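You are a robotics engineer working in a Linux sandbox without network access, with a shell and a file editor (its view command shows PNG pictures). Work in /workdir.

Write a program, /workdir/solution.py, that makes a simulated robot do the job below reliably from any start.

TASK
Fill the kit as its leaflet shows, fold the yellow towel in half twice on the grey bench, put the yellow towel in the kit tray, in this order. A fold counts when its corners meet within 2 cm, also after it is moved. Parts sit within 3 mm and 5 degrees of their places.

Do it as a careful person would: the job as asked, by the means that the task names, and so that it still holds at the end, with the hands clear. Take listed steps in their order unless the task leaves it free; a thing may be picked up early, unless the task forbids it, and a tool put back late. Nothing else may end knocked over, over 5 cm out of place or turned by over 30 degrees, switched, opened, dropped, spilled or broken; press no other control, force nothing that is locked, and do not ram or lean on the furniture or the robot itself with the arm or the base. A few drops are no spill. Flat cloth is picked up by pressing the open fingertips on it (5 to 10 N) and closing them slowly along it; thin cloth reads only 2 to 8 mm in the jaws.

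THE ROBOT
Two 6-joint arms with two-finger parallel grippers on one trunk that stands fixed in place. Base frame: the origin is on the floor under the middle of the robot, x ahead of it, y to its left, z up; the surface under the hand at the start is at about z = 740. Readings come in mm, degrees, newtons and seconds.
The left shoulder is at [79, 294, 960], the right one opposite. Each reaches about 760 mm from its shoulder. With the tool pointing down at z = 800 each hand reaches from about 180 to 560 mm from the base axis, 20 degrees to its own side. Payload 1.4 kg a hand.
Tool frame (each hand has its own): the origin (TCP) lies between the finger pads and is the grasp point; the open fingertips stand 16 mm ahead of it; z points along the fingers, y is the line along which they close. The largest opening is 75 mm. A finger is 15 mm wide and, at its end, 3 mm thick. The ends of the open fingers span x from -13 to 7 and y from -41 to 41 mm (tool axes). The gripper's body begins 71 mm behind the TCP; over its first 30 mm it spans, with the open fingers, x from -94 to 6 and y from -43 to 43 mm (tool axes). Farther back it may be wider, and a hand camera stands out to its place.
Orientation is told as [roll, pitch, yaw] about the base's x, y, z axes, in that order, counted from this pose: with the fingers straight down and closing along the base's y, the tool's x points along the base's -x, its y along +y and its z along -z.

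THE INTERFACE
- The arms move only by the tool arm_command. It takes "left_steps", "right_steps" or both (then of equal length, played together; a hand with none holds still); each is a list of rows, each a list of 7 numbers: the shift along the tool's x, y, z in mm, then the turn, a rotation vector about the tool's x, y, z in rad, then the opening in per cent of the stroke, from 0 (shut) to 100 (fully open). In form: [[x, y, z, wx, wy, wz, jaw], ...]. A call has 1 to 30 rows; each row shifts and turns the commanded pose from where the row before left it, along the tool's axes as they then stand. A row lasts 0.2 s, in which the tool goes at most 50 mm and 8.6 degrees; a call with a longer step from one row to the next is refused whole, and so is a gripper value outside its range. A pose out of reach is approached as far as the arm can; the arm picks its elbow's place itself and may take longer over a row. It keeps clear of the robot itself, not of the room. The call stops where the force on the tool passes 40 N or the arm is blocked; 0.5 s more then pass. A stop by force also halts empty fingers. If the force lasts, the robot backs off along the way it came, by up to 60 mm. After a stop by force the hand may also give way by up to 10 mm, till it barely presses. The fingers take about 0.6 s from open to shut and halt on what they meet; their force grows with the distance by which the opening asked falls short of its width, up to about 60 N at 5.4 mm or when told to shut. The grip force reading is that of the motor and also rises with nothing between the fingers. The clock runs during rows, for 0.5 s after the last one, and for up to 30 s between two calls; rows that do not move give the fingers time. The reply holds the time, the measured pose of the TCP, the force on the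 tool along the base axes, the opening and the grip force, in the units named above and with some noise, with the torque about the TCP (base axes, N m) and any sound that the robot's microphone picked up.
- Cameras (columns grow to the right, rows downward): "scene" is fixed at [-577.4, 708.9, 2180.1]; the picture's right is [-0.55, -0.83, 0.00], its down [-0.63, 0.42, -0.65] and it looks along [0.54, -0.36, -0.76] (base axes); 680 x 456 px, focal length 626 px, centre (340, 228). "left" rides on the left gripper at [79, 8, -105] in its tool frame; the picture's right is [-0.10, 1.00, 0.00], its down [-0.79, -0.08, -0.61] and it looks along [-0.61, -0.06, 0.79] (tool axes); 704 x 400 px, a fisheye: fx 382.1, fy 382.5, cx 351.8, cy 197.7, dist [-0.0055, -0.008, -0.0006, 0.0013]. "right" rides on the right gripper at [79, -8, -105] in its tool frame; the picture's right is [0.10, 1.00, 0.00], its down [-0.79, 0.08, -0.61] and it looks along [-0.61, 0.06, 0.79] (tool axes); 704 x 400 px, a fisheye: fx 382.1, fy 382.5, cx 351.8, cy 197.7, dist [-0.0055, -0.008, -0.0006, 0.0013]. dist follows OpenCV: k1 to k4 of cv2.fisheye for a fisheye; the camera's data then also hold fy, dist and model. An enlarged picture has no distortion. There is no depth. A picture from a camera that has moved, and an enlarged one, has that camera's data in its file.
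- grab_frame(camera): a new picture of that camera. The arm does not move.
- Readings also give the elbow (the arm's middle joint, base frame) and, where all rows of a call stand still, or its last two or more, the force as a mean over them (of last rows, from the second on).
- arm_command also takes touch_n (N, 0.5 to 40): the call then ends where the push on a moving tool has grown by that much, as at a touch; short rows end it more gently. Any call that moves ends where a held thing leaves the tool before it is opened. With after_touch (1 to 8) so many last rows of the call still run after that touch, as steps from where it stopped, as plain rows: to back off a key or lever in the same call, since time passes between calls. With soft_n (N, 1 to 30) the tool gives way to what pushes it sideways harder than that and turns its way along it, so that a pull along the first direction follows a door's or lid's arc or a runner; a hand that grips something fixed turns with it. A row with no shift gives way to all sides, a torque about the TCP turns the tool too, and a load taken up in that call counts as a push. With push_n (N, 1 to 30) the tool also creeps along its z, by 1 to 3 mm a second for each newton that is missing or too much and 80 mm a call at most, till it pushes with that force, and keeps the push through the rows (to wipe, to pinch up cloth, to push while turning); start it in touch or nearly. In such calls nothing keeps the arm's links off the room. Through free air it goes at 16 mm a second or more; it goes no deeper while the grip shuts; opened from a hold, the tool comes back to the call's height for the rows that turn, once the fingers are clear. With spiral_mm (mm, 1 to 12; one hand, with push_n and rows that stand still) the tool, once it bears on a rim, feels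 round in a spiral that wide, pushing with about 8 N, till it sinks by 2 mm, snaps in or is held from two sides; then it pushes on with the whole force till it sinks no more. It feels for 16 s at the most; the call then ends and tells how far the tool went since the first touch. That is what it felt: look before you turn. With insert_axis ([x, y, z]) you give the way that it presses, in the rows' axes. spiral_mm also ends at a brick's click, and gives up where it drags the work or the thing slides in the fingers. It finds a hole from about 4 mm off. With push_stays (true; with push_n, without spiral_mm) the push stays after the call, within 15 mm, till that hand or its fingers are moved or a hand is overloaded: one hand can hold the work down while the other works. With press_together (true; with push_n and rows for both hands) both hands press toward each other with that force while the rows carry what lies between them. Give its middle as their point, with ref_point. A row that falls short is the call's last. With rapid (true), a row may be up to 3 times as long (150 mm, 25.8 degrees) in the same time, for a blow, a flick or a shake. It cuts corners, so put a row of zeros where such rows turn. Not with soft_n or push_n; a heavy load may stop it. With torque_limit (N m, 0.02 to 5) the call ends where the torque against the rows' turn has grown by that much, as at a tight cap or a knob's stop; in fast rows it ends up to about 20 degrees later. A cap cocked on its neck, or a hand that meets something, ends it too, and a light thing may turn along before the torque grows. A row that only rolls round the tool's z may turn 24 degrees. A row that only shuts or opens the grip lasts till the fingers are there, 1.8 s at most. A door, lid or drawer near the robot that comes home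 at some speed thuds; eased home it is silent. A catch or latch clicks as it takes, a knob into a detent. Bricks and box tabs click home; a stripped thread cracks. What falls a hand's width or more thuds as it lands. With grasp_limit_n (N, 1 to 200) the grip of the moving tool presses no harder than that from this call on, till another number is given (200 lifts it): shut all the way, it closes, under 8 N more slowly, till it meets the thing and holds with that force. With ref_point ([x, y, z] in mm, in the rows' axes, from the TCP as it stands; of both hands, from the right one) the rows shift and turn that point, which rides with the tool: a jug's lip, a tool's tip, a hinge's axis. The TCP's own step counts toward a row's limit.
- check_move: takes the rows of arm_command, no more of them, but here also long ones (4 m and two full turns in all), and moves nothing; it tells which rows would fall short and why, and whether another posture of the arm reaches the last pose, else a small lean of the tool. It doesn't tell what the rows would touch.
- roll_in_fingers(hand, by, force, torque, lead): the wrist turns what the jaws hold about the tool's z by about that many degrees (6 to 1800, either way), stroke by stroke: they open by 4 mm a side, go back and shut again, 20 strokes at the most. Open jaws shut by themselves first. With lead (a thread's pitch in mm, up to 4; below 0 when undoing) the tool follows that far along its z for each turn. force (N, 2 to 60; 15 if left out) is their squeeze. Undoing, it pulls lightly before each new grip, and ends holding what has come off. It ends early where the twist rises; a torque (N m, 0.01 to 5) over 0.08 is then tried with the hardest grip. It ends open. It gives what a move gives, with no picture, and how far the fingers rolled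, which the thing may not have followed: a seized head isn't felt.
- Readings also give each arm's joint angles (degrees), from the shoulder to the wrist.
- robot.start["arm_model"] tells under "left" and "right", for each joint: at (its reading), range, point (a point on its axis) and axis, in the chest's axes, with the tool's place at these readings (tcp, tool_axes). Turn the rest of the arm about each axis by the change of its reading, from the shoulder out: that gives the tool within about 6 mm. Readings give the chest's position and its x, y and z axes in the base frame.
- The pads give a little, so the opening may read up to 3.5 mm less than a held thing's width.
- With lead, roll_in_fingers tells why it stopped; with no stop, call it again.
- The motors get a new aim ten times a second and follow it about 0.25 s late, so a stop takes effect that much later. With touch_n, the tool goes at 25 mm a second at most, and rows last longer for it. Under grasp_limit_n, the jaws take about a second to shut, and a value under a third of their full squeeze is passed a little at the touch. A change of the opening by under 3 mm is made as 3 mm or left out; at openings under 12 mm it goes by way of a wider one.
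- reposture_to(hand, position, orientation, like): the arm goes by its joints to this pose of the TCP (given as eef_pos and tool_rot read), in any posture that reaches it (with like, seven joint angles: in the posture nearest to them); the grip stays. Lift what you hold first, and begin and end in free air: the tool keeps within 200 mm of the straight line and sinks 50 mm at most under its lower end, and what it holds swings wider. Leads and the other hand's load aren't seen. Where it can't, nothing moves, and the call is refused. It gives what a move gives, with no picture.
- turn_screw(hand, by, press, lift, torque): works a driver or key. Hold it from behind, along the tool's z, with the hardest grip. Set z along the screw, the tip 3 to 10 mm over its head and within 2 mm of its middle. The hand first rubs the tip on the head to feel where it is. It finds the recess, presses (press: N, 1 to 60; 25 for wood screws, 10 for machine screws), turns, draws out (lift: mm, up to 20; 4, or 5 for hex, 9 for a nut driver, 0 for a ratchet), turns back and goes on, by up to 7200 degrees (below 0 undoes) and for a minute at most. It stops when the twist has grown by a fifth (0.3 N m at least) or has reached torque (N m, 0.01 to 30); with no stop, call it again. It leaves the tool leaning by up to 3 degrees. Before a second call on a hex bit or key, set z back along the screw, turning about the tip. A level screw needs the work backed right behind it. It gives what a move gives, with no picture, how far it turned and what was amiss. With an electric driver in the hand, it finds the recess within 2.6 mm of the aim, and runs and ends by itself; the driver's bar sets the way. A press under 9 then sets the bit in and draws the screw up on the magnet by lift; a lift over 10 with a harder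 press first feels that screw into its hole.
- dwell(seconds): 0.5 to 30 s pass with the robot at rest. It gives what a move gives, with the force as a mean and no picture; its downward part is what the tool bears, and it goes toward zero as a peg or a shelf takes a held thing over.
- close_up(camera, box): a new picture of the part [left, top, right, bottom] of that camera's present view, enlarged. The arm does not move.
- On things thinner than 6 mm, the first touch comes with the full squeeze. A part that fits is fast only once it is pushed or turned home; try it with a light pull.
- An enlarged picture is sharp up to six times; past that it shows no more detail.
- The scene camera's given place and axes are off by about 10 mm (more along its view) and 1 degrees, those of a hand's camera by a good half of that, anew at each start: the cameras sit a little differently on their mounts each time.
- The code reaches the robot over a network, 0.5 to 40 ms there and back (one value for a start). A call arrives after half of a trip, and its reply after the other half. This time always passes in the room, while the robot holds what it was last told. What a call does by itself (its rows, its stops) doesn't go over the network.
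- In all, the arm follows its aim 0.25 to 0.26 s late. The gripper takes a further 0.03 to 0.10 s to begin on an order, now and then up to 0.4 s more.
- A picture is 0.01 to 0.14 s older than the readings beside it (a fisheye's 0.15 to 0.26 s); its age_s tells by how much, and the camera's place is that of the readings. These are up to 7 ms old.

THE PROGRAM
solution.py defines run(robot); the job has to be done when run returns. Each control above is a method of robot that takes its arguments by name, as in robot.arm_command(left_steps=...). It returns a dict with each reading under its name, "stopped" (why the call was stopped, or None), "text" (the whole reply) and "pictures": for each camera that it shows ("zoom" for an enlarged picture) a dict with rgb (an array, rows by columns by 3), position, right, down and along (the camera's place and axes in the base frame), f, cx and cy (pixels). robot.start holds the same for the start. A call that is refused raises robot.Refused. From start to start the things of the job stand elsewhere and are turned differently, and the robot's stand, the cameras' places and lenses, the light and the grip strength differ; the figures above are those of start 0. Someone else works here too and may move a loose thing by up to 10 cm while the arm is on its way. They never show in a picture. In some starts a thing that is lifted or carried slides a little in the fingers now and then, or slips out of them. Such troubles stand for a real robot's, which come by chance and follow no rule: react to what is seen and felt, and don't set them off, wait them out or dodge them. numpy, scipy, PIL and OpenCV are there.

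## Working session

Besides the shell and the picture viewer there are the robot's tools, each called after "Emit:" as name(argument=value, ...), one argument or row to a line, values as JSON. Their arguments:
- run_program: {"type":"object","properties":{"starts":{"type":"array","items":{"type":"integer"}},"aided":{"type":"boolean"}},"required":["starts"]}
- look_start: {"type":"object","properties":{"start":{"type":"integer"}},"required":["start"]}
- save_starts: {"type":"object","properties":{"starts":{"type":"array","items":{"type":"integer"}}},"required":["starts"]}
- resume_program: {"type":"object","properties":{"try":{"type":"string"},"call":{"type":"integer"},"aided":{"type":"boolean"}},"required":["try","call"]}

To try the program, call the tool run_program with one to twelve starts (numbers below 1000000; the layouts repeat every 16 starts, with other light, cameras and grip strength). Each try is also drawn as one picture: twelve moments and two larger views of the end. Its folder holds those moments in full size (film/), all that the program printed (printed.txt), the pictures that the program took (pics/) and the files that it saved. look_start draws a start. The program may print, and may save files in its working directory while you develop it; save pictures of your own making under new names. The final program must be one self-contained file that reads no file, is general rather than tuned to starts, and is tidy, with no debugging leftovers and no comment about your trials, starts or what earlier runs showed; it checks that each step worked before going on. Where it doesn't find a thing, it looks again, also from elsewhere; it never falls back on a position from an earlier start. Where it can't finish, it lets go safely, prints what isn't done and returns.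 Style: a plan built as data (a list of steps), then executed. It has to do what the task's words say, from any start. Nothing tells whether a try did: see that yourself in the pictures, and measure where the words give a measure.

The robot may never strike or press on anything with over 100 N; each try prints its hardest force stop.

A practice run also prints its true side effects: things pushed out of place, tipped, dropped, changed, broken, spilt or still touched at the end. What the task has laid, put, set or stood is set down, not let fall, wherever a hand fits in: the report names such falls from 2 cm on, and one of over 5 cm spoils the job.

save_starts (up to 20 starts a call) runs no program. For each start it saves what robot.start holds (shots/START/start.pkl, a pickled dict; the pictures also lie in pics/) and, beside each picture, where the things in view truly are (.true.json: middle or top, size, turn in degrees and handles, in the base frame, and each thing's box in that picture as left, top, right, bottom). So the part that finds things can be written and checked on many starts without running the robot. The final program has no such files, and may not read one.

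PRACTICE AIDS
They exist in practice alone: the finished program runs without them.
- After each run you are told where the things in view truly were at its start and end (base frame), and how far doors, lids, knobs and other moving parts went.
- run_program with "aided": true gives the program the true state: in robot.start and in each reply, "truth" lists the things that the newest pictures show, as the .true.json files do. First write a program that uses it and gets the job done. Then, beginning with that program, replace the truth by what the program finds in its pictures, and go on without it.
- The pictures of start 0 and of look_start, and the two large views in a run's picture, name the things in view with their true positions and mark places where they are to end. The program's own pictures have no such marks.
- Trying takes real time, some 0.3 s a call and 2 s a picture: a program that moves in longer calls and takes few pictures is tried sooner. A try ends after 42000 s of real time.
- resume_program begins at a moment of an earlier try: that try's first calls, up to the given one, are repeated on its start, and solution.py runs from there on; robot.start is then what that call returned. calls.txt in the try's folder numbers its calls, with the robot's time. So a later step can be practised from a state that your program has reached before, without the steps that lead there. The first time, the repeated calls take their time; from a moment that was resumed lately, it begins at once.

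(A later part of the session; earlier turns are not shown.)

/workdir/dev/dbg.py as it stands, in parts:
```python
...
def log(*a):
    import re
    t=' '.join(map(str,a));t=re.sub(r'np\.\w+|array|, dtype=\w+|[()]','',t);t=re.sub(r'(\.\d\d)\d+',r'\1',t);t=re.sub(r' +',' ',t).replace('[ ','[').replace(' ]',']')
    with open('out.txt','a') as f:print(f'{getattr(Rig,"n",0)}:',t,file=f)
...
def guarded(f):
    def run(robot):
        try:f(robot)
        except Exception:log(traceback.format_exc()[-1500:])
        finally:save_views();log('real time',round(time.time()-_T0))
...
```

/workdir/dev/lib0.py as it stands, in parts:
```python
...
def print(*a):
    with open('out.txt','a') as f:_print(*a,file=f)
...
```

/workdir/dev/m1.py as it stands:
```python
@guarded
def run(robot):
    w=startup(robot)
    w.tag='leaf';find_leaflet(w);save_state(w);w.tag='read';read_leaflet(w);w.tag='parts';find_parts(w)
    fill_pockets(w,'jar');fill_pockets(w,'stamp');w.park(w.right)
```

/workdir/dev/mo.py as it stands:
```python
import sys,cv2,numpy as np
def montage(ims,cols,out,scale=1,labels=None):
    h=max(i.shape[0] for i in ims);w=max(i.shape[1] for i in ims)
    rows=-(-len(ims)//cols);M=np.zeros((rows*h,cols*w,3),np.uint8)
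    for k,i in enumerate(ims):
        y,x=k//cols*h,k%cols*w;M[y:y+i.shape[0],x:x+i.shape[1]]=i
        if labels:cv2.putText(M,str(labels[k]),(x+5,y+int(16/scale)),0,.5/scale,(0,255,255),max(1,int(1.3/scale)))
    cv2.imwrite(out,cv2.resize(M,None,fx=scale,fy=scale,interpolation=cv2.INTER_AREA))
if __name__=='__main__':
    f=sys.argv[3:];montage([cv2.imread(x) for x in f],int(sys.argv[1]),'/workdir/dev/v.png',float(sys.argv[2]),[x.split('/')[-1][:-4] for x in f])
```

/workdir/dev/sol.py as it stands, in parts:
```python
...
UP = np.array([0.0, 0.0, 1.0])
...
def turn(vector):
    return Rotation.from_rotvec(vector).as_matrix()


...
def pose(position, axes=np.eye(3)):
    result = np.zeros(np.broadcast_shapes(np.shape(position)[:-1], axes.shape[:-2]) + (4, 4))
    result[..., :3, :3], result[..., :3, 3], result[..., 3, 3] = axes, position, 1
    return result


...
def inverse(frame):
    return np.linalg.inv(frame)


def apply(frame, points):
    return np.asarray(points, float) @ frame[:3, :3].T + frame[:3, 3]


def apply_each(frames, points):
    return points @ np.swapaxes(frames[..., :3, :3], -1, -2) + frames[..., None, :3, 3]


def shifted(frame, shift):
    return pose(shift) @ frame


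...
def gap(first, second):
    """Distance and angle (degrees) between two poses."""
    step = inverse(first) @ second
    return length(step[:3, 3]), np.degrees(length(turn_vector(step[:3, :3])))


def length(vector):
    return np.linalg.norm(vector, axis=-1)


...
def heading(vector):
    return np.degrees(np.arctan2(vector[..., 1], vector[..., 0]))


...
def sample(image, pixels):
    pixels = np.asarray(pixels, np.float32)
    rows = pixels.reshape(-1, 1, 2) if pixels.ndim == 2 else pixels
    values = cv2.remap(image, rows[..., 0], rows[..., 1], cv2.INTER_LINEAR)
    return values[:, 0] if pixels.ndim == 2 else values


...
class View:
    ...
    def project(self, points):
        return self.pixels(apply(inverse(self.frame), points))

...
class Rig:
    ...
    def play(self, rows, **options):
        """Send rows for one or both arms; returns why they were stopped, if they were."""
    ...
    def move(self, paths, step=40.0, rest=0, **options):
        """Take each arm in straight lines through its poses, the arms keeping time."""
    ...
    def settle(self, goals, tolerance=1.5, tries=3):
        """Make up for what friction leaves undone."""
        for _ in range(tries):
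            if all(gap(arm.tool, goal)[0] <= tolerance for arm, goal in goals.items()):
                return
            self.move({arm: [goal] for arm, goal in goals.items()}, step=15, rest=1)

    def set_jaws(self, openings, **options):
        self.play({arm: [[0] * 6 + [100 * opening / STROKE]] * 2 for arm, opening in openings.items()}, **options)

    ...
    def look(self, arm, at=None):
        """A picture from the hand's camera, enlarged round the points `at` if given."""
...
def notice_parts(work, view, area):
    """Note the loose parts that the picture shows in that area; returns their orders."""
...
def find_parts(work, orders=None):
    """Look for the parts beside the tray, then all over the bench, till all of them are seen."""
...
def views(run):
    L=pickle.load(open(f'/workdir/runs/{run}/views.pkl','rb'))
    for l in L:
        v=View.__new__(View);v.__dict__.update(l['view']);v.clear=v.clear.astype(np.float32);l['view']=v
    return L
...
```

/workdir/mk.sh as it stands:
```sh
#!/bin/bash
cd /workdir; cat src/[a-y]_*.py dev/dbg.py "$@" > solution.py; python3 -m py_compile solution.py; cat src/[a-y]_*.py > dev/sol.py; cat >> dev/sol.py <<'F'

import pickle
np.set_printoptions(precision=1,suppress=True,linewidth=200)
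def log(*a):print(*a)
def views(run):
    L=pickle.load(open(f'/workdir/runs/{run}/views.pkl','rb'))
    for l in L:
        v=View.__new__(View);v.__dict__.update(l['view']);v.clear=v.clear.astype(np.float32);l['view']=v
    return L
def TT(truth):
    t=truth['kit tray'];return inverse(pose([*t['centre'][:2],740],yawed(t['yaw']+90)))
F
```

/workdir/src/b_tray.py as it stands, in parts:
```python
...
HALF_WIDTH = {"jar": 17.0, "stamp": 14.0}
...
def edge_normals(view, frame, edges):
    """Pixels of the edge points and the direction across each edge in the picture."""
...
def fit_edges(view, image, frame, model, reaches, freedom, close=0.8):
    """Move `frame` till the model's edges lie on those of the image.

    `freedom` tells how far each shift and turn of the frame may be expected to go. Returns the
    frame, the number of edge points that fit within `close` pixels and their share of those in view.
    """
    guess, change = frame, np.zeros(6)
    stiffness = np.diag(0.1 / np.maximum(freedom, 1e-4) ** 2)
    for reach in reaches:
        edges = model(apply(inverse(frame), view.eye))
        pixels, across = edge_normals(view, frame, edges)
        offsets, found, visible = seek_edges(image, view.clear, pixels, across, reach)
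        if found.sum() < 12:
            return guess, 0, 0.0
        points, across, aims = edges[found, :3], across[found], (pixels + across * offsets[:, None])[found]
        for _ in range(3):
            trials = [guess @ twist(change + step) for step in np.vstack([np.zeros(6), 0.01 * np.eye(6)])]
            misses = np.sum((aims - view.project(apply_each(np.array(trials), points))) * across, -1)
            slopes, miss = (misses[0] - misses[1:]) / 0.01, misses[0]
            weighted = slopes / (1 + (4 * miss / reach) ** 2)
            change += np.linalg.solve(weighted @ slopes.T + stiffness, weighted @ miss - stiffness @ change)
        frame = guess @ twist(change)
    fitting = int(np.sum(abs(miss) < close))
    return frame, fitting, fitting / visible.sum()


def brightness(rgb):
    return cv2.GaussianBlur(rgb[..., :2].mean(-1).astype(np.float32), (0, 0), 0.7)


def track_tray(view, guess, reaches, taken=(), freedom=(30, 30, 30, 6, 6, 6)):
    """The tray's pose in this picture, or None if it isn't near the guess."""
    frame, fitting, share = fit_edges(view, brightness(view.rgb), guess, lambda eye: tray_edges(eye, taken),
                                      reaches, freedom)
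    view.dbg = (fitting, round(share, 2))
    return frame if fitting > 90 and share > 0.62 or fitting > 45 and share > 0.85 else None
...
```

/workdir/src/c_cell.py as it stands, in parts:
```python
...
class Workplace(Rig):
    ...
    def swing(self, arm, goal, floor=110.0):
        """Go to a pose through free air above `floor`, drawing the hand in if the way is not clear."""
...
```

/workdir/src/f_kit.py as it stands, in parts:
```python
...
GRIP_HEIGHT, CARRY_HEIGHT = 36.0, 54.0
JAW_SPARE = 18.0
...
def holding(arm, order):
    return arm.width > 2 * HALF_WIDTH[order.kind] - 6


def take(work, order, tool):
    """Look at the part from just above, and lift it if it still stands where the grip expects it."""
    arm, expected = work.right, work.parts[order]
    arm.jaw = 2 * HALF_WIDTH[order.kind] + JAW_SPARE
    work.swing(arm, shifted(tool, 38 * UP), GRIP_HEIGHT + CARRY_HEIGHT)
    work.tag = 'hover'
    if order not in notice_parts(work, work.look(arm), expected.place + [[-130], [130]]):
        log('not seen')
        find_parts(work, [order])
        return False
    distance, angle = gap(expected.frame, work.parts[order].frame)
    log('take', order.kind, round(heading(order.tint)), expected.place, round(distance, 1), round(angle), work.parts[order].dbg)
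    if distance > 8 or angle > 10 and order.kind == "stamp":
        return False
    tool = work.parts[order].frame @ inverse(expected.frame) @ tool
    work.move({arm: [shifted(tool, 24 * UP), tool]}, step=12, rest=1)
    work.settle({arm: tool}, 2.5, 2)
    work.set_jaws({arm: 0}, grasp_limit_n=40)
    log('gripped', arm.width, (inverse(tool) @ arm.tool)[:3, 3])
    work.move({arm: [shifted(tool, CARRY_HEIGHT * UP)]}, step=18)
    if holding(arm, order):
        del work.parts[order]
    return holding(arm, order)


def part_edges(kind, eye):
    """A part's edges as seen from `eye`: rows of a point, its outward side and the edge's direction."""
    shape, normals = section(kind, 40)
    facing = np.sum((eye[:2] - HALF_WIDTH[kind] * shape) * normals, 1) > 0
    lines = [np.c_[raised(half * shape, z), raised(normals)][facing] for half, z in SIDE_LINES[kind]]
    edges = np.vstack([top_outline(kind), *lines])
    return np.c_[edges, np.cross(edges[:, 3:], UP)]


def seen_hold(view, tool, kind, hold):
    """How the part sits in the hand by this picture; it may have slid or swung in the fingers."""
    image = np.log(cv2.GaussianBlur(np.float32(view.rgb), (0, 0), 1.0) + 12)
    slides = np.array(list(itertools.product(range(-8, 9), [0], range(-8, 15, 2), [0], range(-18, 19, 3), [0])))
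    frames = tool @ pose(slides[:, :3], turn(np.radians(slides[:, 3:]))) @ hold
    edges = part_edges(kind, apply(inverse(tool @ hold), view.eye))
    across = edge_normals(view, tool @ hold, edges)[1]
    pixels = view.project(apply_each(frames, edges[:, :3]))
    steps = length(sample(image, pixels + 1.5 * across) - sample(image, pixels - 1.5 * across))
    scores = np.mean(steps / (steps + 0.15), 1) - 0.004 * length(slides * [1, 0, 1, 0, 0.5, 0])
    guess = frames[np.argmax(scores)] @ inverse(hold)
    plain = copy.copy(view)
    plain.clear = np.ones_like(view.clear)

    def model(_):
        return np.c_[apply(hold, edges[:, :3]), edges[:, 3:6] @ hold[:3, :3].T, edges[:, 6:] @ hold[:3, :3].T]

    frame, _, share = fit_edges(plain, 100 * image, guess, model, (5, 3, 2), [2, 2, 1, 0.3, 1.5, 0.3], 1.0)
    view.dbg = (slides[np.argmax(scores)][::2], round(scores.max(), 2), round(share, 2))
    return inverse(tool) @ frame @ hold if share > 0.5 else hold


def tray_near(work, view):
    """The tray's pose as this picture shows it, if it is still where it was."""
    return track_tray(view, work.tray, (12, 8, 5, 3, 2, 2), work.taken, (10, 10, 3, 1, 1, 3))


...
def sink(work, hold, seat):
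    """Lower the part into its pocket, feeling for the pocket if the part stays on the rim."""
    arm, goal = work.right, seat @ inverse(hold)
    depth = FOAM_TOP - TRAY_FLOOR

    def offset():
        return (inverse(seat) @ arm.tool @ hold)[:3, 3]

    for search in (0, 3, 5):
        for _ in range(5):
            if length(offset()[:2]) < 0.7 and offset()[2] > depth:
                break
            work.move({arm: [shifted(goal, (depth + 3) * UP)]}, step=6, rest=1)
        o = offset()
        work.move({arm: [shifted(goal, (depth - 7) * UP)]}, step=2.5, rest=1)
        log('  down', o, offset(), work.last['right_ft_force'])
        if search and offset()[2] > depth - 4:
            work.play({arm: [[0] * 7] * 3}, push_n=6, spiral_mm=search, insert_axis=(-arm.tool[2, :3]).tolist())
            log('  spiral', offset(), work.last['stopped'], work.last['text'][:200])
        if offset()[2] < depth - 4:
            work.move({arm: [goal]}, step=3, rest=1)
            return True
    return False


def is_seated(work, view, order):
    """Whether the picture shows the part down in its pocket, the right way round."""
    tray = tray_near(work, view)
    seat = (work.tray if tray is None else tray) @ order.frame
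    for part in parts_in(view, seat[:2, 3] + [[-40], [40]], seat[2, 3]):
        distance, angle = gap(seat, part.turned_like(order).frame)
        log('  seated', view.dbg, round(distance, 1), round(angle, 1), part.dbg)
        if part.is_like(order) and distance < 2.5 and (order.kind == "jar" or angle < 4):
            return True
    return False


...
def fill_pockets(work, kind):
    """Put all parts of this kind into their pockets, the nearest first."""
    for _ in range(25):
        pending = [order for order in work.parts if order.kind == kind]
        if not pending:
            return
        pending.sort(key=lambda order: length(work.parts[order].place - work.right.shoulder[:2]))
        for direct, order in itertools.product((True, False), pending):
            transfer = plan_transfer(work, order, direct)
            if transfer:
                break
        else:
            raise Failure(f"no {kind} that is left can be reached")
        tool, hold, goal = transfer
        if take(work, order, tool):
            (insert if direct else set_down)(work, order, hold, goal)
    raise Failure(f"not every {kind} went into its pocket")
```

Emit:
run_program(
  starts=[7,13,14],
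  aided=true,
)

```text
start 7: the program ran to its end; ended at 388 s after 158 calls; force stops 0; side effects: none; picture: runs/037_start7/film.png
truly, at the start (base frame, mm): red plum stamp middle [451.0, -370.0, 760.0], turned 154.0 degrees; blue wave stamp middle [568.0, -199.0, 760.0], turned -55.0 degrees; green pine stamp middle [654.0, -255.0, 760.0], turned 27.0 degrees; purple iris stamp middle [410.0, -156.0, 760.0], turned -72.0 degrees; red ink jar middle [733.0, -232.0, 760.0], turned -146.0 degrees; blue ink jar middle [547.0, -281.0, 760.0], turned 126.0 degrees; green ink jar middle [435.0, -262.0, 760.0], turned 105.0 degrees; yellow towel middle [435.0, 380.0, 759.0], its own corners [[459.0, 392.0, 741.0], [424.0, 289.0, 741.0], [448.0, 324.0, 782.0], [360.0, 477.0, 741.0]], 24% lying open; grey bench top [635.0, 180.0, 740.0], turned 90.0 degrees; kit tray top [549.0, -5.0, 745.0], turned 90.0 degrees; kit tray middle [495.0, -5.0, 753.0], turned -90.0 degrees
truly, at the end (base frame, mm): red plum stamp middle [451.0, -370.0, 760.0], turned 154.0 degrees; blue wave stamp middle [568.0, -199.0, 760.0], turned -55.0 degrees; green pine stamp middle [654.0, -255.0, 760.0], turned 27.0 degrees; purple iris stamp middle [410.0, -156.0, 760.0], turned -72.0 degrees; red ink jar middle [733.0, -232.0, 760.0], turned -146.0 degrees; blue ink jar middle [410.0, -4.0, 765.0], turned -129.0 degrees; green ink jar middle [410.0, -68.0, 765.0], turned 103.0 degrees; yellow towel middle [435.0, 380.0, 759.0], its own corners [[459.0, 392.0, 741.0], [424.0, 289.0, 741.0], [448.0, 324.0, 782.0], [360.0, 477.0, 741.0]], 24% lying open; grey bench top [635.0, 180.0, 740.0], turned 90.0 degrees; kit tray top [549.0, -5.0, 745.0], turned 90.0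 degrees; kit tray middle [495.0, -5.0, 753.0], turned -90.0 degrees

start 13: the program ran to its end; ended at 776 s after 332 calls; force stops 0; side effects: none; picture: runs/037_start13/film.png
truly, at the start (base frame, mm): red plum stamp middle [718.0, -157.0, 760.0], turned -113.0 degrees; blue wave stamp middle [350.0, -208.0, 760.0], turned 11.0 degrees; green pine stamp middle [687.0, -241.0, 760.0], turned -31.0 degrees; purple iris stamp middle [463.0, -267.0, 760.0], turned -54.0 degrees; red ink jar middle [565.0, -260.0, 760.0], turned 40.0 degrees; blue ink jar middle [496.0, -368.0, 760.0], turned 31.0 degrees; green ink jar middle [362.0, -284.0, 760.0], turned -12.0 degrees; yellow towel middle [428.0, 282.0, 761.0], its own corners [[457.0, 287.0, 741.0], [433.0, 188.0, 755.0], [425.0, 210.0, 794.0], [332.0, 401.0, 741.0]], 28% lying open; grey bench top [585.0, 130.0, 740.0], turned 90.0 degrees; kit tray top [499.0, -55.0, 745.0], turned 90.0 degrees; kit tray middle [445.0, -55.0, 753.0], turned -90.0 degrees
truly, at the end (base frame, mm): red plum stamp middle [718.0, -157.0, 760.0], turned -113.0 degrees; blue wave stamp middle [309.0, -28.0, 765.0], turned -90.0 degrees; green pine stamp middle [687.0, -241.0, 760.0], turned -31.0 degrees; purple iris stamp middle [309.0, -132.0, 765.0], turned -90.0 degrees; red ink jar middle [361.0, 10.0, 765.0], turned -6.0 degrees; blue ink jar middle [361.0, -54.0, 765.0], turned 1.0 degrees; green ink jar middle [360.0, -118.0, 765.0], turned 78.0 degrees; yellow towel middle [428.0, 282.0, 761.0], its own corners [[457.0, 287.0, 741.0], [433.0, 188.0, 755.0], [425.0, 210.0, 794.0], [332.0, 401.0, 741.0]], 28% lying open; grey bench top [585.0, 130.0, 740.0], turned 90.0 degrees; kit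 tray top [499.0, -55.0, 745.0], turned 90.0 degrees; kit tray middle [445.0, -55.0, 753.0], turned -90.0 degrees

start 14: the program ran to its end; ended at 725 s after 320 calls; force stops 0; side effects: none; picture: runs/037_start14/film.png
truly, at the start (base frame, mm): red plum stamp middle [508.0, -364.0, 760.0], turned 20.0 degrees; blue wave stamp middle [716.0, -202.0, 760.0], turned -113.0 degrees; green pine stamp middle [366.0, -326.0, 760.0], turned -123.0 degrees; purple iris stamp middle [332.0, -246.0, 760.0], turned 19.0 degrees; red ink jar middle [454.0, -298.0, 760.0], turned 61.0 degrees; blue ink jar middle [425.0, -220.0, 760.0], turned 34.0 degrees; green ink jar middle [284.0, -323.0, 760.0], turned 16.0 degrees; yellow towel middle [472.0, 237.0, 761.0], its own corners [[501.0, 253.0, 742.0], [480.0, 156.0, 746.0], [487.0, 171.0, 790.0], [400.0, 325.0, 741.0]], 25% lying open; grey bench top [585.0, 130.0, 740.0], turned 90.0 degrees; kit tray top [499.0, -55.0, 745.0], turned 90.0 degrees; kit tray middle [445.0, -55.0, 753.0], turned -90.0 degrees
truly, at the end (base frame, mm): red plum stamp middle [309.0, 23.0, 765.0], turned -91.0 degrees; blue wave stamp middle [716.0, -202.0, 760.0], turned -113.0 degrees; green pine stamp middle [310.0, -80.0, 765.0], turned -90.0 degrees; purple iris stamp middle [308.0, -131.0, 765.0], turned -90.0 degrees; red ink jar middle [361.0, 10.0, 765.0], turned 151.0 degrees; blue ink jar middle [361.0, -54.0, 765.0], turned -12.0 degrees; green ink jar middle [361.0, -118.0, 765.0], turned 122.0 degrees; yellow towel middle [472.0, 237.0, 761.0], its own corners [[501.0, 253.0, 742.0], [480.0, 156.0, 746.0], [487.0, 171.0, 790.0], [400.0, 325.0, 741.0]], 25% lying open; grey bench top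 [585.0, 130.0, 740.0], turned 90.0 degrees; kit tray top [499.0, -55.0, 745.0], turned 90.0 degrees; kit tray middle [445.0, -54.0, 753.0], turned -90.0 degrees
```

```bash
cd /workdir && for d in $(ls -d runs/* | tail -3); do echo $d; cat $d/out.txt | grep -v ' hold'; done
```

```text
runs/037_start13
30: cal left [0.9 0.8 0.7 1.1 0.8 0.8 0.8 1.6 1. 1.]
53: cal right [0.9 0.7 0.9 1. 0.8 1.3 0.8 1. 1.5 1.3]
58: ['jar', 2, 0.68, 'jar', -130, 0.44, 'jar', 109, 0.35, 'stamp', 4, 0.66, 'stamp', -128, 0.36, 'stamp', 90, 0.33, 'stamp', -72, 0.28]
67: take jar 109 [-83.4 -228.2] 0.2 0 [11., 5.], 39
71: gripped 33.0 [-0.3 -0.6 1.7]
78:  down [0. 0.2 16.2] [0.7 -0.6 4.6] [-0.1, 0.3, 0.3]
83:  seated 203, 1.0 0.4 0.1 0.81, 31, 0.00
85: take jar -130 [51.2 -312.3] 1.3 0 [51., 35.], 39
87: gripped 33.0 [-0.8 0.1 1.4]
94:  down [0.3 -0.4 16.1] [-0.6 -0.9 3.9] [-0.2, 0.0, -0.2]
99:  seated 221, 0.97 1.1 0.2 0.85, 33, 0.00
101: take jar 2 [119. -205.4] 1.9 0 [21., 15.], 37
105: gripped 33.0 [1.2 2.4 1.8]
115:  down [0.1 -0.2 13.9] [-0.2 0.7 9.2] [-0.6, -0.5, 0.4]
120:  down [-0.3 -0.5 15.6] [-0.2 2.9 10.6] [0.2, 0.0, 0.1]
121:  spiral [1.2 2.9 9.2] None clock: 265.7
left_eef_pos: [184.9, 576.2, 952.6]
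left_tool_rot: [1.1, -0.3, 62.8]
left_ft_force: [-0.2, 1.2, 0.0]
left_mean force: [0.34, 0.62, 0.21]
left_wrist_torque: [-0.01, 0.02, 0.03]
left_width:
127:  down [-0.9 -2.2 14.2] [-0.9 2.2 11.1] [0.2, 0.9, 0.0]
128:  spiral [-3.4 2.1 9.6] None clock: 290.2
left_eef_pos: [184.9, 576.2, 952.6]
left_tool_rot: [1.1, -0.3, 62.8]
left_ft_force: [-0.3, 0.0, 0.0]
left_mean force: [0.38, 0.56, 0.19]
left_wrist_torque: [-0.02, 0.0, -0.01]
left_width:
139:  down [0.1 -3.1 11.5] [-0.3 1.6 10.] [-0.1, 0.6, 0.2]
145:  down [0.1 0.1 15.8] [-0.5 3.5 10.8] [1.0, 0.5, 1.0]
146:  spiral [0.9 4.1 9.8] None clock: 323.8
left_eef_pos: [184.9, 576.2, 952.6]
left_tool_rot: [1.1, -0.3, 62.8]
left_ft_force: [0.7, 0.7, 0.8]
left_mean force: [0.4, 0.61, 0.13]
left_wrist_torque: [-0.02, 0.01, 0.05]
left_width: 0
152:  down [0.2 -0.7 12.7] [-1. 0.6 9.9] [0.9, 1.2, -0.2]
153:  spiral [-3.1 0.6 -1.2] None clock: 348.3
left_eef_pos: [184.9, 576.2, 952.6]
left_tool_rot: [1.1, -0.3, 62.8]
left_ft_force: [0.5, 0.9, -0.2]
left_mean force: [0.24, 0.61, 0.14]
left_wrist_torque: [0.0, 0.03, 0.03]
left_width: 0
158:  seated 143, 1.0 0.8 0.2 0.86, 37, 0.00
160: take stamp -128 [-95.1 -152.2] 2.0 0 [95., 53.], 40
162: gripped 27.4 [0. 1.9 2.1]
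174:  down [-0.8 -0.8 14.3] [1.6 1.8 10.6] [-0.4, -0.1, -0.8]
180:  down [-0.6 -0. 15.2] [-0.1 1.1 9.9] [-0.4, -0.2, 0.5]
181:  spiral [1.7 0.2 -1.8] None clock: 399.7
left_eef_pos: [184.9, 576.2, 952.6]
left_tool_rot: [1.1, -0.3, 62.8]
left_ft_force: [-0.3, 0.5, -0.5]
left_mean force: [0.37, 0.54, 0.2]
left_wrist_torque: [0.02, -0.01, 0.02]
left_width:
186:  seated 202, 1.0 0.7 0.4 0.88, 39, 0.29
188: take stamp -72 [18.6 -212.3] 0.5 0 [98., 35.], 40
190: gripped 27.1 [0.8 0.1 0.5]
192: STOP stopped in row 4 right hand: the held thing left the tool; the commanded pose is now the measured one
196: take stamp -72 [9.7 -208.9] 0.9 1 [99., 36.], 40
198: gripped 27.1 [1.1 -1.6 2.1]
207:  down [-0.4 0.1 14.4] [0.9 -0.3 6.] [-0.9, -1.3, 0.9]
212:  seated 131, 1.0 0.7 0.2 0.93, 40, 0.29
214: not seen
218: not seen
227: not seen
231: not seen
238: not seen
242: not seen
246: not seen
250: not seen
258: not seen
264: not seen
268: not seen
276: not seen
282: not seen
292: not seen
296: not seen
300: not seen
306: not seen
310: not seen
314: not seen
318: not seen
322: not seen
328: not seen
332: Traceback most recent call last:
 File "solution.py", line 1297, in run
 try:frobot
 ~^^^^^^^
 File "solution.py", line 1316, in run
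 fill_pocketsw,'jar';fill_pocketsw,'stamp';w.parkw.right
 ~~~~~~~~~~~~^^^^^^^^^^^
 File "solution.py", line 1265, in fill_pockets
 raise Failuref"not every {kind} went into its pocket"
<run_path>.Failure: not every stamp went into its pocket

332: real time 651
runs/037_start14
30: cal left [1.8 0.4 1. 2.5 1. 1.1 1.7 0.7 0.6 0.7]
54: cal right [1. 1.7 0.8 2.7 1.5 1.5 1.4 1.2 1. 1.1]
59: ['jar', 2, 0.69, 'jar', -128, 0.42, 'jar', 105, 0.35, 'stamp', 3, 0.66, 'stamp', -127, 0.36, 'stamp', 88, 0.32, 'stamp', -69, 0.29]
67: take jar 105 [-160.6 -267.1] 2.6 0 [22., 17.], 38
69: gripped 33.1 [0.2 -2.4 1.4]
78:  down [-0.3 0.1 13.9] [0.6 -1.7 9.2] [0.1, -0.1, 0.7]
81:  down [-0.2 -0.5 13.9] [-0.2 -0.5 9.3] [0.4, -0.2, -0.6]
82:  spiral [-0.5 -2.1 -2.6] None clock: 210.8
left_eef_pos: [189.5, 571.7, 956.9]
left_tool_rot: [1.1, 0.2, 67.6]
left_ft_force: [0.4, 0.8, -0.6]
left_mean force: [0.28, 0.43, 0.12]
left_wrist_torque: [-0.01, 0.07, -0.02]
left_width:
87:  seated 209, 0.99 0.8 0.1 0.82, 36, 0.00
89: take jar -128 [-18.1 -165.2] 1.0 0 [48., 22.], 34
91: gripped 32.8 [1.5 1.7 1.9]
98:  down [0.1 -0.1 14.3] [-1.2 -1.7 3.7] [-0.3, -0.8, -0.2]
103:  seated 232, 1.0 1.2 0.1 0.85, 36, 0.00
105: take jar 2 [10.7 -242.7] 1.3 0 [11., 3.], 39
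107: gripped 32.8 [1. 0.4 1.8]
119:  down [-0.6 1.8 15.] [1.7 -3.5 10.7] [0.1, -0.2, -0.4]
124:  down [0. 0.4 14.3] [-0.1 0.7 7.1] [0.6, 0.4, -0.5]
129:  seated 149, 0.97 0.8 0.2 0.86, 37, 0.00
131: take stamp -69 [-111.6 -190.2] 2.1 1 [99., 31.], 40
133: gripped 27.3 [-0.4 0.6 0.9]
145:  down [0.8 0.3 15.4] [0.8 0.1 8.1] [0.6, -0.2, 0.6]
149:  down [-0.2 0.3 15.6] [2.3 2.7 10.9] [0.5, -0.3, 2.7]
150:  spiral [3.1 1.7 10.] None clock: 312.7
left_eef_pos: [189.5, 571.7, 956.9]
left_tool_rot: [1.1, 0.2, 67.6]
left_ft_force: [-0.1, 0.4, 0.3]
left_mean force: [0.25, 0.45, 0.11]
left_wrist_torque: [0.04, 0.03, 0.01]
left_width: 0
156:  down [0.8 0.2 15.4] [1.4 1. 8.9] [0.0, -0.7, 0.5]
157:  spiral [0.5 2.7 -1.5] None clock: 337.4
left_eef_pos: [189.5, 571.7, 956.9]
left_tool_rot: [1.1, 0.2, 67.6]
left_ft_force: [-0.1, 0.6, -0.7]
left_mean force: [0.29, 0.4, 0.18]
left_wrist_torque: [0.01, 0.02, 0.04]
left_width: 0
162:  seated 193, 1.0 1.1 0.1 0.92, 40, 0.25
164: take stamp 88 [-76.5 -270.2] 2.1 0 [98., 60.], 38
166: gripped 27.3 [2.4 2.2 2.6]
175:  down [-0.5 -0.5 14.2] [0.5 1.5 7.] [-0.4, -1.7, 0.0]
180:  seated 163, 1.0 0.7 0.4 0.91, 40, 0.23
182: take stamp 3 [64. -308.7] 3.2 0 [99., 75.], 38
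184: gripped 27.3 [-0.4 1.3 1.6]
192:  down [-0.5 -0.1 14.8] [-0.2 -0.3 5.8] [0.6, -0.5, -0.7]
197:  seated 112, 0.98 0.5 0.6 0.86, 35, 0.26
200: not seen
209: not seen
217: not seen
223: not seen
230: not seen
234: not seen
238: not seen
242: not seen
246: not seen
250: not seen
256: not seen
263: not seen
270: not seen
278: not seen
282: not seen
288: not seen
292: not seen
296: not seen
300: not seen
305: not seen
309: not seen
315: not seen
320: Traceback most recent call last:
 File "solution.py", line 1297, in run
 try:frobot
 ~^^^^^^^
 File "solution.py", line 1316, in run
 fill_pocketsw,'jar';fill_pocketsw,'stamp';w.parkw.right
 ~~~~~~~~~~~~^^^^^^^^^^^
 File "solution.py", line 1265, in fill_pockets
 raise Failuref"not every {kind} went into its pocket"
<run_path>.Failure: not every stamp went into its pocket

320: real time 628
runs/037_start7
10: ['jar', 2, 0.69, 'jar', -130, 0.44, 'jar', 109, 0.36, 'stamp', 4, 0.67, 'stamp', -128, 0.37, 'stamp', 90, 0.35, 'stamp', -71, 0.29]
20: take jar 109 [-59.9 -256.3] 2.0 0 [8., 8.], 34
22: gripped 33.0 [0.8 0.7 -0.4]
29:  down [-0.4 -0.6 14.5] [-0.3 -0.2 4.9] [-1.5, -0.2, -0.7]
34:  seated 200, 1.0 0.1 0.0 0.79, 35, 0.01
36: take jar -130 [52.4 -278.3] 2.0 0 [24., 15.], 38
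38: gripped 33.0 [0.3 -0.6 0.6]
45:  down [-0. -0.1 16.] [0.1 0.7 5.] [-0.9, -0.5, -0.6]
50:  seated 229, 0.99 0.8 0.2 0.84, 36, 0.00
52: not seen
58: not seen
62: not seen
66: not seen
70: not seen
74: not seen
78: not seen
85: not seen
89: not seen
95: not seen
99: not seen
103: not seen
107: not seen
111: not seen
115: not seen
119: not seen
123: not seen
127: not seen
133: not seen
141: not seen
148: not seen
152: not seen
156: not seen
158: Traceback most recent call last:
 File "solution.py", line 1297, in run
 try:frobot
 ~^^^^^^^
 File "solution.py", line 1316, in run
 fill_pocketsw,'jar';fill_pocketsw,'stamp';w.parkw.right
 ~~~~~~~~~~~~^^^^^^^^^
 File "solution.py", line 1265, in fill_pockets
 raise Failuref"not every {kind} went into its pocket"
<run_path>.Failure: not every jar went into its pocket

158: real time 306
```

```bash
cd /workdir && python3 - <<'E'
s=open('src/f_kit.py').read()
a=s.index("def seen_hold(");b=s.index("def tray_near(")
s=s[:a]+'''def fit_part(view, tool, kind, frame, spans):
    """The part's pose by this picture, or None; `spans` limit the search along and about the tool's axes."""
    image = 100 * np.log(cv2.GaussianBlur(np.float32(view.rgb), (0, 0), 1.0) + 12)
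    hold = inverse(tool) @ frame
    edges = part_edges(kind, apply(inverse(frame), view.eye))
    edges = np.c_[apply(hold, edges[:, :3]), edges[:, 3:6] @ hold[:3, :3].T, edges[:, 6:] @ hold[:3, :3].T]
    slides = np.array(list(itertools.product(*(range(-span, span + 1, step)
                                               for span, step in zip(spans, (1, 1, 2, 3, 3, 3))))))
    trials = tool @ pose(slides[:, :3], turn(np.radians(slides[:, 3:])))
    pixels, across = view.project(apply_each(trials, edges[:, :3])), edge_normals(view, tool, edges)[1]
    steps = length(sample(image, pixels + 1.5 * across) - sample(image, pixels - 1.5 * across))
    scores = np.mean(steps / (steps + 15), 1) - 0.004 * length(slides * [1, 1, 1, 0.5, 0.5, 0.5])
    whole = copy.copy(view)
    whole.clear = np.ones_like(view.clear)
    best, _, share = fit_edges(whole, image, trials[np.argmax(scores)], lambda eye: edges, (4, 3, 2),
                               np.array(spans) / 12 + [1, 1, 0.5, 0.3, 0.3, 0.3], 1.0)
    view.dbg = (slides[np.argmax(scores)], round(scores.max(), 2), round(share, 2))
    VIEWS[-1].update(fit=best @ hold, kind=kind, guess=frame)
    return best @ hold if share > 0.55 and scores.max() > 0.55 else None


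def seen_hold(view, tool, kind, hold):
    """How the part sits in the hand by this picture; it may have slid or swung in the fingers."""
    frame = fit_part(view, tool, kind, tool @ hold, (8, 0, 12, 0, 18, 0))
    return hold if frame is None else inverse(tool) @ frame


'''+s[b:]
a=s.index("def take(");b=s.index("def part_edges(")
s=s[:a]+s[b:]
s=s.replace("def tray_near(",'''def take(work, order, tool):
    """Look at the part from just above, and lift it if it still stands where the grip expects it."""
    arm, expected = work.right, work.parts[order]
    arm.jaw = 2 * HALF_WIDTH[order.kind] + JAW_SPARE
    work.swing(arm, shifted(tool, 38 * UP), GRIP_HEIGHT + CARRY_HEIGHT)
    work.tag = 'hover'
    view = work.look(arm)
    noticed = notice_parts(work, view, expected.place + [[-130], [130]])
    distance, angle = gap(expected.frame, work.parts[order].frame)
    if distance > 8 or angle > 10:
        log('moved', distance, angle)
        return False
    frame = fit_part(view, arm.tool, order.kind, work.parts[order].frame, (10, 8, 10, 0, 0, 0))
    log('take', order.kind, round(heading(order.tint)), expected.place, order in noticed, round(distance, 1), round(angle), view.dbg)
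    if frame is None and order not in noticed:
        find_parts(work, [order])
        return False
    tool = shifted(tool, (work.parts[order].frame if frame is None else frame)[:3, 3] - expected.frame[:3, 3])
    work.move({arm: [shifted(tool, 26 * UP), shifted(tool, 1.5 * UP)]}, step=10, rest=1)
    work.settle({arm: tool}, 3, 2)
    work.set_jaws({arm: 0}, grasp_limit_n=40)
    log('  gripped', arm.width, (inverse(tool) @ arm.tool)[:3, 3])
    work.move({arm: [shifted(tool, CARRY_HEIGHT * UP)]}, step=18)
    if holding(arm, order):
        del work.parts[order]
    return holding(arm, order)


def tray_near(''')
a=s.index("    for search in (0, 3, 5):");b=s.index("def is_seated(")
s=s[:a]+'''    for _ in range(3):
        for _ in range(3):
            if length(offset()[:2]) > 0.8 or offset()[2] < depth:
                work.move({arm: [shifted(goal, (depth + 2) * UP)]}, step=6, rest=1)
        o = [offset()]
        for _ in range(5):
            across = -0.6 * seat[:3, :2] @ offset()[:2]
            work.move({arm: [shifted(goal, across + 4 * UP)]}, step=5, rest=1)
            o.append(offset())
            if offset()[2] < depth - 5:
                log('  down', *o)
                work.move({arm: [goal]}, step=3, rest=1)
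                return True
        log('  stuck', *o)
    work.play({arm: [[0] * 7] * 3}, push_n=6, spiral_mm=5, insert_axis=(-arm.tool[2, :3]).tolist())
    log('  spiral', offset())
    return offset()[2] < 3


'''+s[b:]
open('src/f_kit.py','w').write(s)
s=open('dev/dbg.py').read()
s=s.replace("except Exception:log(traceback.format_exc()[-1500:])","except Failure as e:log('FAILURE',e)\n        except Exception:open('out.txt','a').write(traceback.format_exc()[-900:])")
open('dev/dbg.py','w').write(s)
s=open('mk.sh').read()
s=s.replace("def log(*a):print(*a)","VIEWS=[{}]\ndef log(*a):print(*a)")
open('mk.sh','w').write(s)
E
sed -i 's/for _ in range(25):/for _ in range(12):/' src/f_kit.py; ./mk.sh dev/m1.py
```

```text
(no output)
```

Emit:
run_program(
  starts=[7,13,14],
  aided=true,
)

```text
start 7: the program ran to its end; ended at 279 s after 195 calls; force stops 0; side effects: none; picture: runs/038_start7/film.png
truly, at the start (base frame, mm): red plum stamp middle [451.0, -370.0, 760.0], turned 154.0 degrees; blue wave stamp middle [568.0, -199.0, 760.0], turned -55.0 degrees; green pine stamp middle [654.0, -255.0, 760.0], turned 27.0 degrees; purple iris stamp middle [410.0, -156.0, 760.0], turned -72.0 degrees; red ink jar middle [733.0, -232.0, 760.0], turned -146.0 degrees; blue ink jar middle [547.0, -281.0, 760.0], turned 126.0 degrees; green ink jar middle [435.0, -262.0, 760.0], turned 105.0 degrees; yellow towel middle [435.0, 380.0, 759.0], its own corners [[459.0, 392.0, 741.0], [424.0, 289.0, 741.0], [448.0, 324.0, 782.0], [360.0, 477.0, 741.0]], 24% lying open; grey bench top [635.0, 180.0, 740.0], turned 90.0 degrees; kit tray top [549.0, -5.0, 745.0], turned 90.0 degrees; kit tray middle [495.0, -5.0, 753.0], turned -90.0 degrees
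truly, at the end (base frame, mm): red plum stamp middle [356.0, 73.0, 765.0], turned -90.0 degrees; blue wave stamp middle [358.0, 20.0, 765.0], turned -91.0 degrees; green pine stamp middle [358.0, -32.0, 765.0], turned -90.0 degrees; purple iris stamp middle [359.0, -84.0, 765.0], turned -90.0 degrees; red ink jar middle [408.0, 58.0, 765.0], turned -161.0 degrees; blue ink jar middle [408.0, -6.0, 765.0], turned 111.0 degrees; green ink jar middle [409.0, -69.0, 765.0], turned -179.0 degrees; yellow towel middle [435.0, 380.0, 759.0], its own corners [[459.0, 392.0, 741.0], [424.0, 289.0, 741.0], [448.0, 324.0, 782.0], [360.0, 477.0, 741.0]], 24% lying open; grey bench top [635.0, 180.0, 740.0], turned 90.0 degrees; kit tray top [547.0, -5.0, 745.0], turned 90.0 degrees

start 13: the program ran to its end; ended at 138 s after 69 calls; force stops 0; side effects: none; picture: runs/038_start13/film.png
truly, at the start (base frame, mm): red plum stamp middle [718.0, -157.0, 760.0], turned -113.0 degrees; blue wave stamp middle [350.0, -208.0, 760.0], turned 11.0 degrees; green pine stamp middle [687.0, -241.0, 760.0], turned -31.0 degrees; purple iris stamp middle [463.0, -267.0, 760.0], turned -54.0 degrees; red ink jar middle [565.0, -260.0, 760.0], turned 40.0 degrees; blue ink jar middle [496.0, -368.0, 760.0], turned 31.0 degrees; green ink jar middle [362.0, -284.0, 760.0], turned -12.0 degrees; yellow towel middle [428.0, 282.0, 761.0], its own corners [[457.0, 287.0, 741.0], [433.0, 188.0, 755.0], [425.0, 210.0, 794.0], [332.0, 401.0, 741.0]], 28% lying open; grey bench top [585.0, 130.0, 740.0], turned 90.0 degrees; kit tray top [499.0, -55.0, 745.0], turned 90.0 degrees; kit tray middle [445.0, -55.0, 753.0], turned -90.0 degrees
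truly, at the end (base frame, mm): red plum stamp middle [718.0, -157.0, 760.0], turned -113.0 degrees; blue wave stamp middle [350.0, -208.0, 760.0], turned 11.0 degrees; green pine stamp middle [687.0, -241.0, 760.0], turned -31.0 degrees; purple iris stamp middle [463.0, -267.0, 760.0], turned -53.0 degrees; red ink jar middle [565.0, -260.0, 760.0], turned 40.0 degrees; blue ink jar middle [510.0, -320.0, 757.0], turned 35.0 degrees; green ink jar middle [360.0, -119.0, 765.0], turned -27.0 degrees; yellow towel middle [428.0, 282.0, 761.0], its own corners [[457.0, 287.0, 741.0], [433.0, 188.0, 755.0], [425.0, 210.0, 794.0], [332.0, 401.0, 741.0]], 28% lying open; grey bench top [585.0, 130.0, 740.0], turned 90.0 degrees; kit tray top [499.0, -55.0, 745.0], turned 90.0 degrees; kit tray middle [445.0, -55.0, 753.0], turned -90.0 degrees

start 14: the program ran to its end; ended at 358 s after 204 calls; force stops 0; side effects: none; picture: runs/038_start14/film.png
truly, at the start (base frame, mm): red plum stamp middle [508.0, -364.0, 760.0], turned 20.0 degrees; blue wave stamp middle [716.0, -202.0, 760.0], turned -113.0 degrees; green pine stamp middle [366.0, -326.0, 760.0], turned -123.0 degrees; purple iris stamp middle [332.0, -246.0, 760.0], turned 19.0 degrees; red ink jar middle [454.0, -298.0, 760.0], turned 61.0 degrees; blue ink jar middle [425.0, -220.0, 760.0], turned 34.0 degrees; green ink jar middle [284.0, -323.0, 760.0], turned 16.0 degrees; yellow towel middle [472.0, 237.0, 761.0], its own corners [[501.0, 253.0, 742.0], [480.0, 156.0, 746.0], [487.0, 171.0, 790.0], [400.0, 325.0, 741.0]], 25% lying open; grey bench top [585.0, 130.0, 740.0], turned 90.0 degrees; kit tray top [499.0, -55.0, 745.0], turned 90.0 degrees; kit tray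 middle [445.0, -55.0, 753.0], turned -90.0 degrees
truly, at the end (base frame, mm): red plum stamp middle [308.0, 23.0, 765.0], turned -90.0 degrees; blue wave stamp middle [308.0, -24.0, 767.0], turned -90.0 degrees; green pine stamp middle [309.0, -81.0, 765.0], turned -90.0 degrees; purple iris stamp middle [308.0, -132.0, 765.0], turned -90.0 degrees; red ink jar middle [359.0, 8.0, 765.0], turned 106.0 degrees; blue ink jar middle [360.0, -54.0, 765.0], turned -40.0 degrees; green ink jar middle [359.0, -119.0, 765.0], turned 106.0 degrees; yellow towel middle [472.0, 237.0, 761.0], its own corners [[501.0, 253.0, 742.0], [480.0, 156.0, 746.0], [487.0, 171.0, 790.0], [400.0, 325.0, 741.0]], 25% lying open; grey bench top [585.0, 130.0, 740.0], turned 90.0 degrees; kit tray top [499.0, -55.0, 745.0], turned 90.0 degrees; kit tray middle [445.0, -55.0, 753.0], turned -90.0 degrees
```

```bash
cd /workdir && for d in $(ls -d runs/* | tail -3); do echo $d; cat $d/out.txt | grep -v ' hold\|gripped\|seated\|\[.jar'; done
```

```text
runs/038_start13
17: take jar 108 [-82.7 -229.1] False 0.0 0 [1, 1, 0, 0, 0, 0], 0.71, 0.73
26:  down [0.2 0.3 14.5] [-0.5 -0.3 3.4]
33: take jar -130 [50.8 -313.7] True 0.6 0 [0, 0, 0, 0, 0, 0], 0.72, 0.78
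37: STOP stopped in row 5 right hand: the held thing left the tool; the commanded pose is now the measured one
69: FAILURE 1 of the kit's parts could not be found
69: real time 121
runs/038_start14
17: moved 56.93 1.78e-07
19: take jar 107 [-162.5 -323.3] True 1.9 0 [0, 0, 0, 0, 0, 0], 0.74, 0.82
32:  down [-0.6 0.2 12.4] [0.7 -1.5 9.7] [0.1 0.3 4.3]
39: take jar -129 [-20.1 -165.4] True 3.9 0 [0, 0, 0, 0, 0, 0], 0.71, 0.78
51:  down [0.4 -0.3 12.1] [-0.4 -0.2 7.9] [0.1 0.1 2.8]
58: take jar 2 [8.4 -242.3] True 1.4 0 [0, 0, 0, 0, 0, 0], 0.72, 0.71
67:  down [0.3 0.1 14.4] [0.8 0.9 3.8]
74: take stamp -71 [-108.9 -190.9] True 0.9 0 [0, 0, 0, 0, 0, 0], 0.86, 1.0
85:  down [0.6 -0.5 13.8] [0.9 0.5 6.7]
92: take stamp 89 [-76.5 -270.4] True 2.0 0 [0, 0, 0, 0, 0, 0], 0.84, 0.8
102:  down [-0.2 0.3 14.] [0.8 0.2 3.3]
109: take stamp 4 [61.7 -307.7] True 4.8 0 [0, 0, 0, 0, 0, 0], 0.84, 0.87
120:  down [-0.7 -0.2 13.7] [-0. -0. 4.8]
128: take stamp -128 [270.9 -147.2] False 0.0 0 [-6, -8, 0, 0, 0, 0], 0.25, 0.45
135: take stamp -128 [274.4 -147.2] False 0.0 0 [-6, -8, 8, 0, 0, 0], 0.63, 0.81
148: take stamp -128 [3. -191.1] True 0.2 2 [0, 0, 0, 0, 0, 0], 0.82, 0.68
160:  down [-0.6 -0.7 13.4] [1.1 1.3 5.2]
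204: FAILURE 1 of the kit's parts could not be found
204: real time 327
runs/038_start7
20: take jar 108 [-59.9 -256.6] True 0.9 0 [0, 0, 0, 0, 0, 0], 0.69, 0.67
30:  down [0.4 -0.2 14.] [0.5 -0.1 5.7]
37: take jar -130 [51.3 -278.2] True 2.2 0 [0, 0, 0, 0, 0, 0], 0.71, 0.68
54:  stuck [-0.5 -0.3 13.8] [1.8 2.9 11.5] [1.3 2.4 9.4] [0.8 2.2 9.2] [1. 1.9 9.] [0.5 2. 8.2]
58:  down [-1.8 -3.1 8.2] [-1. -2.2 -1.6]
65: take jar 2 [237.8 -225.8] False 0.0 0 [1, -2, 0, 0, 0, 0], 0.62, 0.87
78:  down [-0.2 -0.2 14.9] [1.1 2.2 10.1] [2.2 1.8 9.6] [1.5 2.2 9.] [1.1 2.3 8.7] [-1.2 0.2 -0.8]
85: take stamp -71 [-84.5 -151.3] True 0.6 0 [0, 0, 0, 0, 0, 0], 0.89, 1.0
98:  down [0.5 0.3 13.6] [-0.2 0.1 7.1] [0.4 0.1 4.5]
105: take stamp 4 [-43.2 -364.6] True 2.5 0 [0, 0, 0, 0, 0, 0], 0.8, 0.9
123:  stuck [2.7 3.3 13.7] [0.1 2.4 10.2] [0.7 1.2 9.6] [0.6 1.3 9.4] [0.8 1.4 9.2] [0.9 1.1 8.8]
131:  stuck [0.8 1. 9.8] [0.3 1.1 9.3] [0.6 0.5 8.8] [0.6 0.4 8.6] [-0.1 0.6 8.5] [0.4 0.4 8.2]
139:  stuck [-0.1 -0.2 9.2] [-0. -0.1 8.8] [-0.1 0.1 8.5] [-0.5 0.5 8.7] [0.2 -0.4 8.] [-0.3 -0. 7.8]
140:  spiral [0.9 -3.7 9.3]
150:  down [-0.5 -1.4 11.6] [0.6 0.5 9.5] [0. 1. 4.]
157: take stamp -128 [72.8 -196.7] True 2.8 1 [0, 0, 0, 0, 0, 0], 0.83, 0.77
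169:  down [0.4 -0.5 12.4] [0.4 0.4 10.] [-0.2 0.8 -0.2]
176: take stamp 89 [158.9 -252.5] True 1.5 0 [0, 0, 0, 0, 0, 0], 0.83, 0.82
189:  down [0.3 0.4 12.9] [0.9 0.3 6.8]
195: real time 290
```

```bash
cd /workdir && awk -F: '$1>=128' runs/038_start14/out.txt; awk -F: '$1>=105 && $1<156' runs/038_start7/out.txt | grep -v stuck; cd dev; python3 -c "
from sol import *
from mo import montage
ims=[];lab=[]
for r,a,b in (('038_start14',128,178),('038_start13',38,42)):
  for v in views(r):
    if a<=v['n']<=b:
        w=v['view'];im=w.rgb[...,::-1].copy()
        for k,c in (('guess',(255,0,255)),('fit',(0,255,255))):
          if k in v:
            F=v[k];P=w.project(apply(F,part_edges(v['kind'],apply(inverse(F),w.eye))[:,:3]))
            for p in P:cv2.circle(im,tuple(p.round().astype(int).tolist()),1,c,-1)
        ims.append(im[:300,130:570]);lab.append(v['n'])
montage(ims,4,'v.png',.9,lab)"
```

```text
128: take stamp -128 [270.9 -147.2] False 0.0 0 [-6, -8, 0, 0, 0, 0], 0.25, 0.45
135: take stamp -128 [274.4 -147.2] False 0.0 0 [-6, -8, 8, 0, 0, 0], 0.63, 0.81
137:  gripped 27.3 [1.9 2. 1.7]
148: take stamp -128 [3. -191.1] True 0.2 2 [0, 0, 0, 0, 0, 0], 0.82, 0.68
150:  gripped 27.3 [0.6 -0.8 -0.2]
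153:  hold [-6 0 8 0 3 0] 0.8 0.75 tray 109, 1.0
155:  hold [0 0 0 0 0 0] 0.83 0.82 tray 97, 0.99
160:  down [-0.6 -0.7 13.4] [1.1 1.3 5.2]
165:  seated 125, 1.0 31.4 87.5 0.83, 28, 0.13
204: FAILURE 1 of the kit's parts could not be found
204: real time 327
105: take stamp 4 [-43.2 -364.6] True 2.5 0 [0, 0, 0, 0, 0, 0], 0.8, 0.9
109:  gripped 27.3 [-1.1 -0.5 0.8]
112:  hold [-1 0 0 0 0 0] 0.77 0.85 tray 115, 1.0
114:  hold [2 0 2 0 9 0] 0.8 0.67 tray 93, 1.0
140:  spiral [0.9 -3.7 9.3]
142:  hold [-3 0 0 0 -9 0] 0.8 0.95 tray 100, 0.99
144:  hold [0 0 0 0 0 0] 0.82 0.9 tray 104, 1.0
150:  down [-0.5 -1.4 11.6] [0.6 0.5 9.5] [0. 1. 4.]
155:  seated 120, 0.99 1.0 0.2 0.93, 40, 0.31
```

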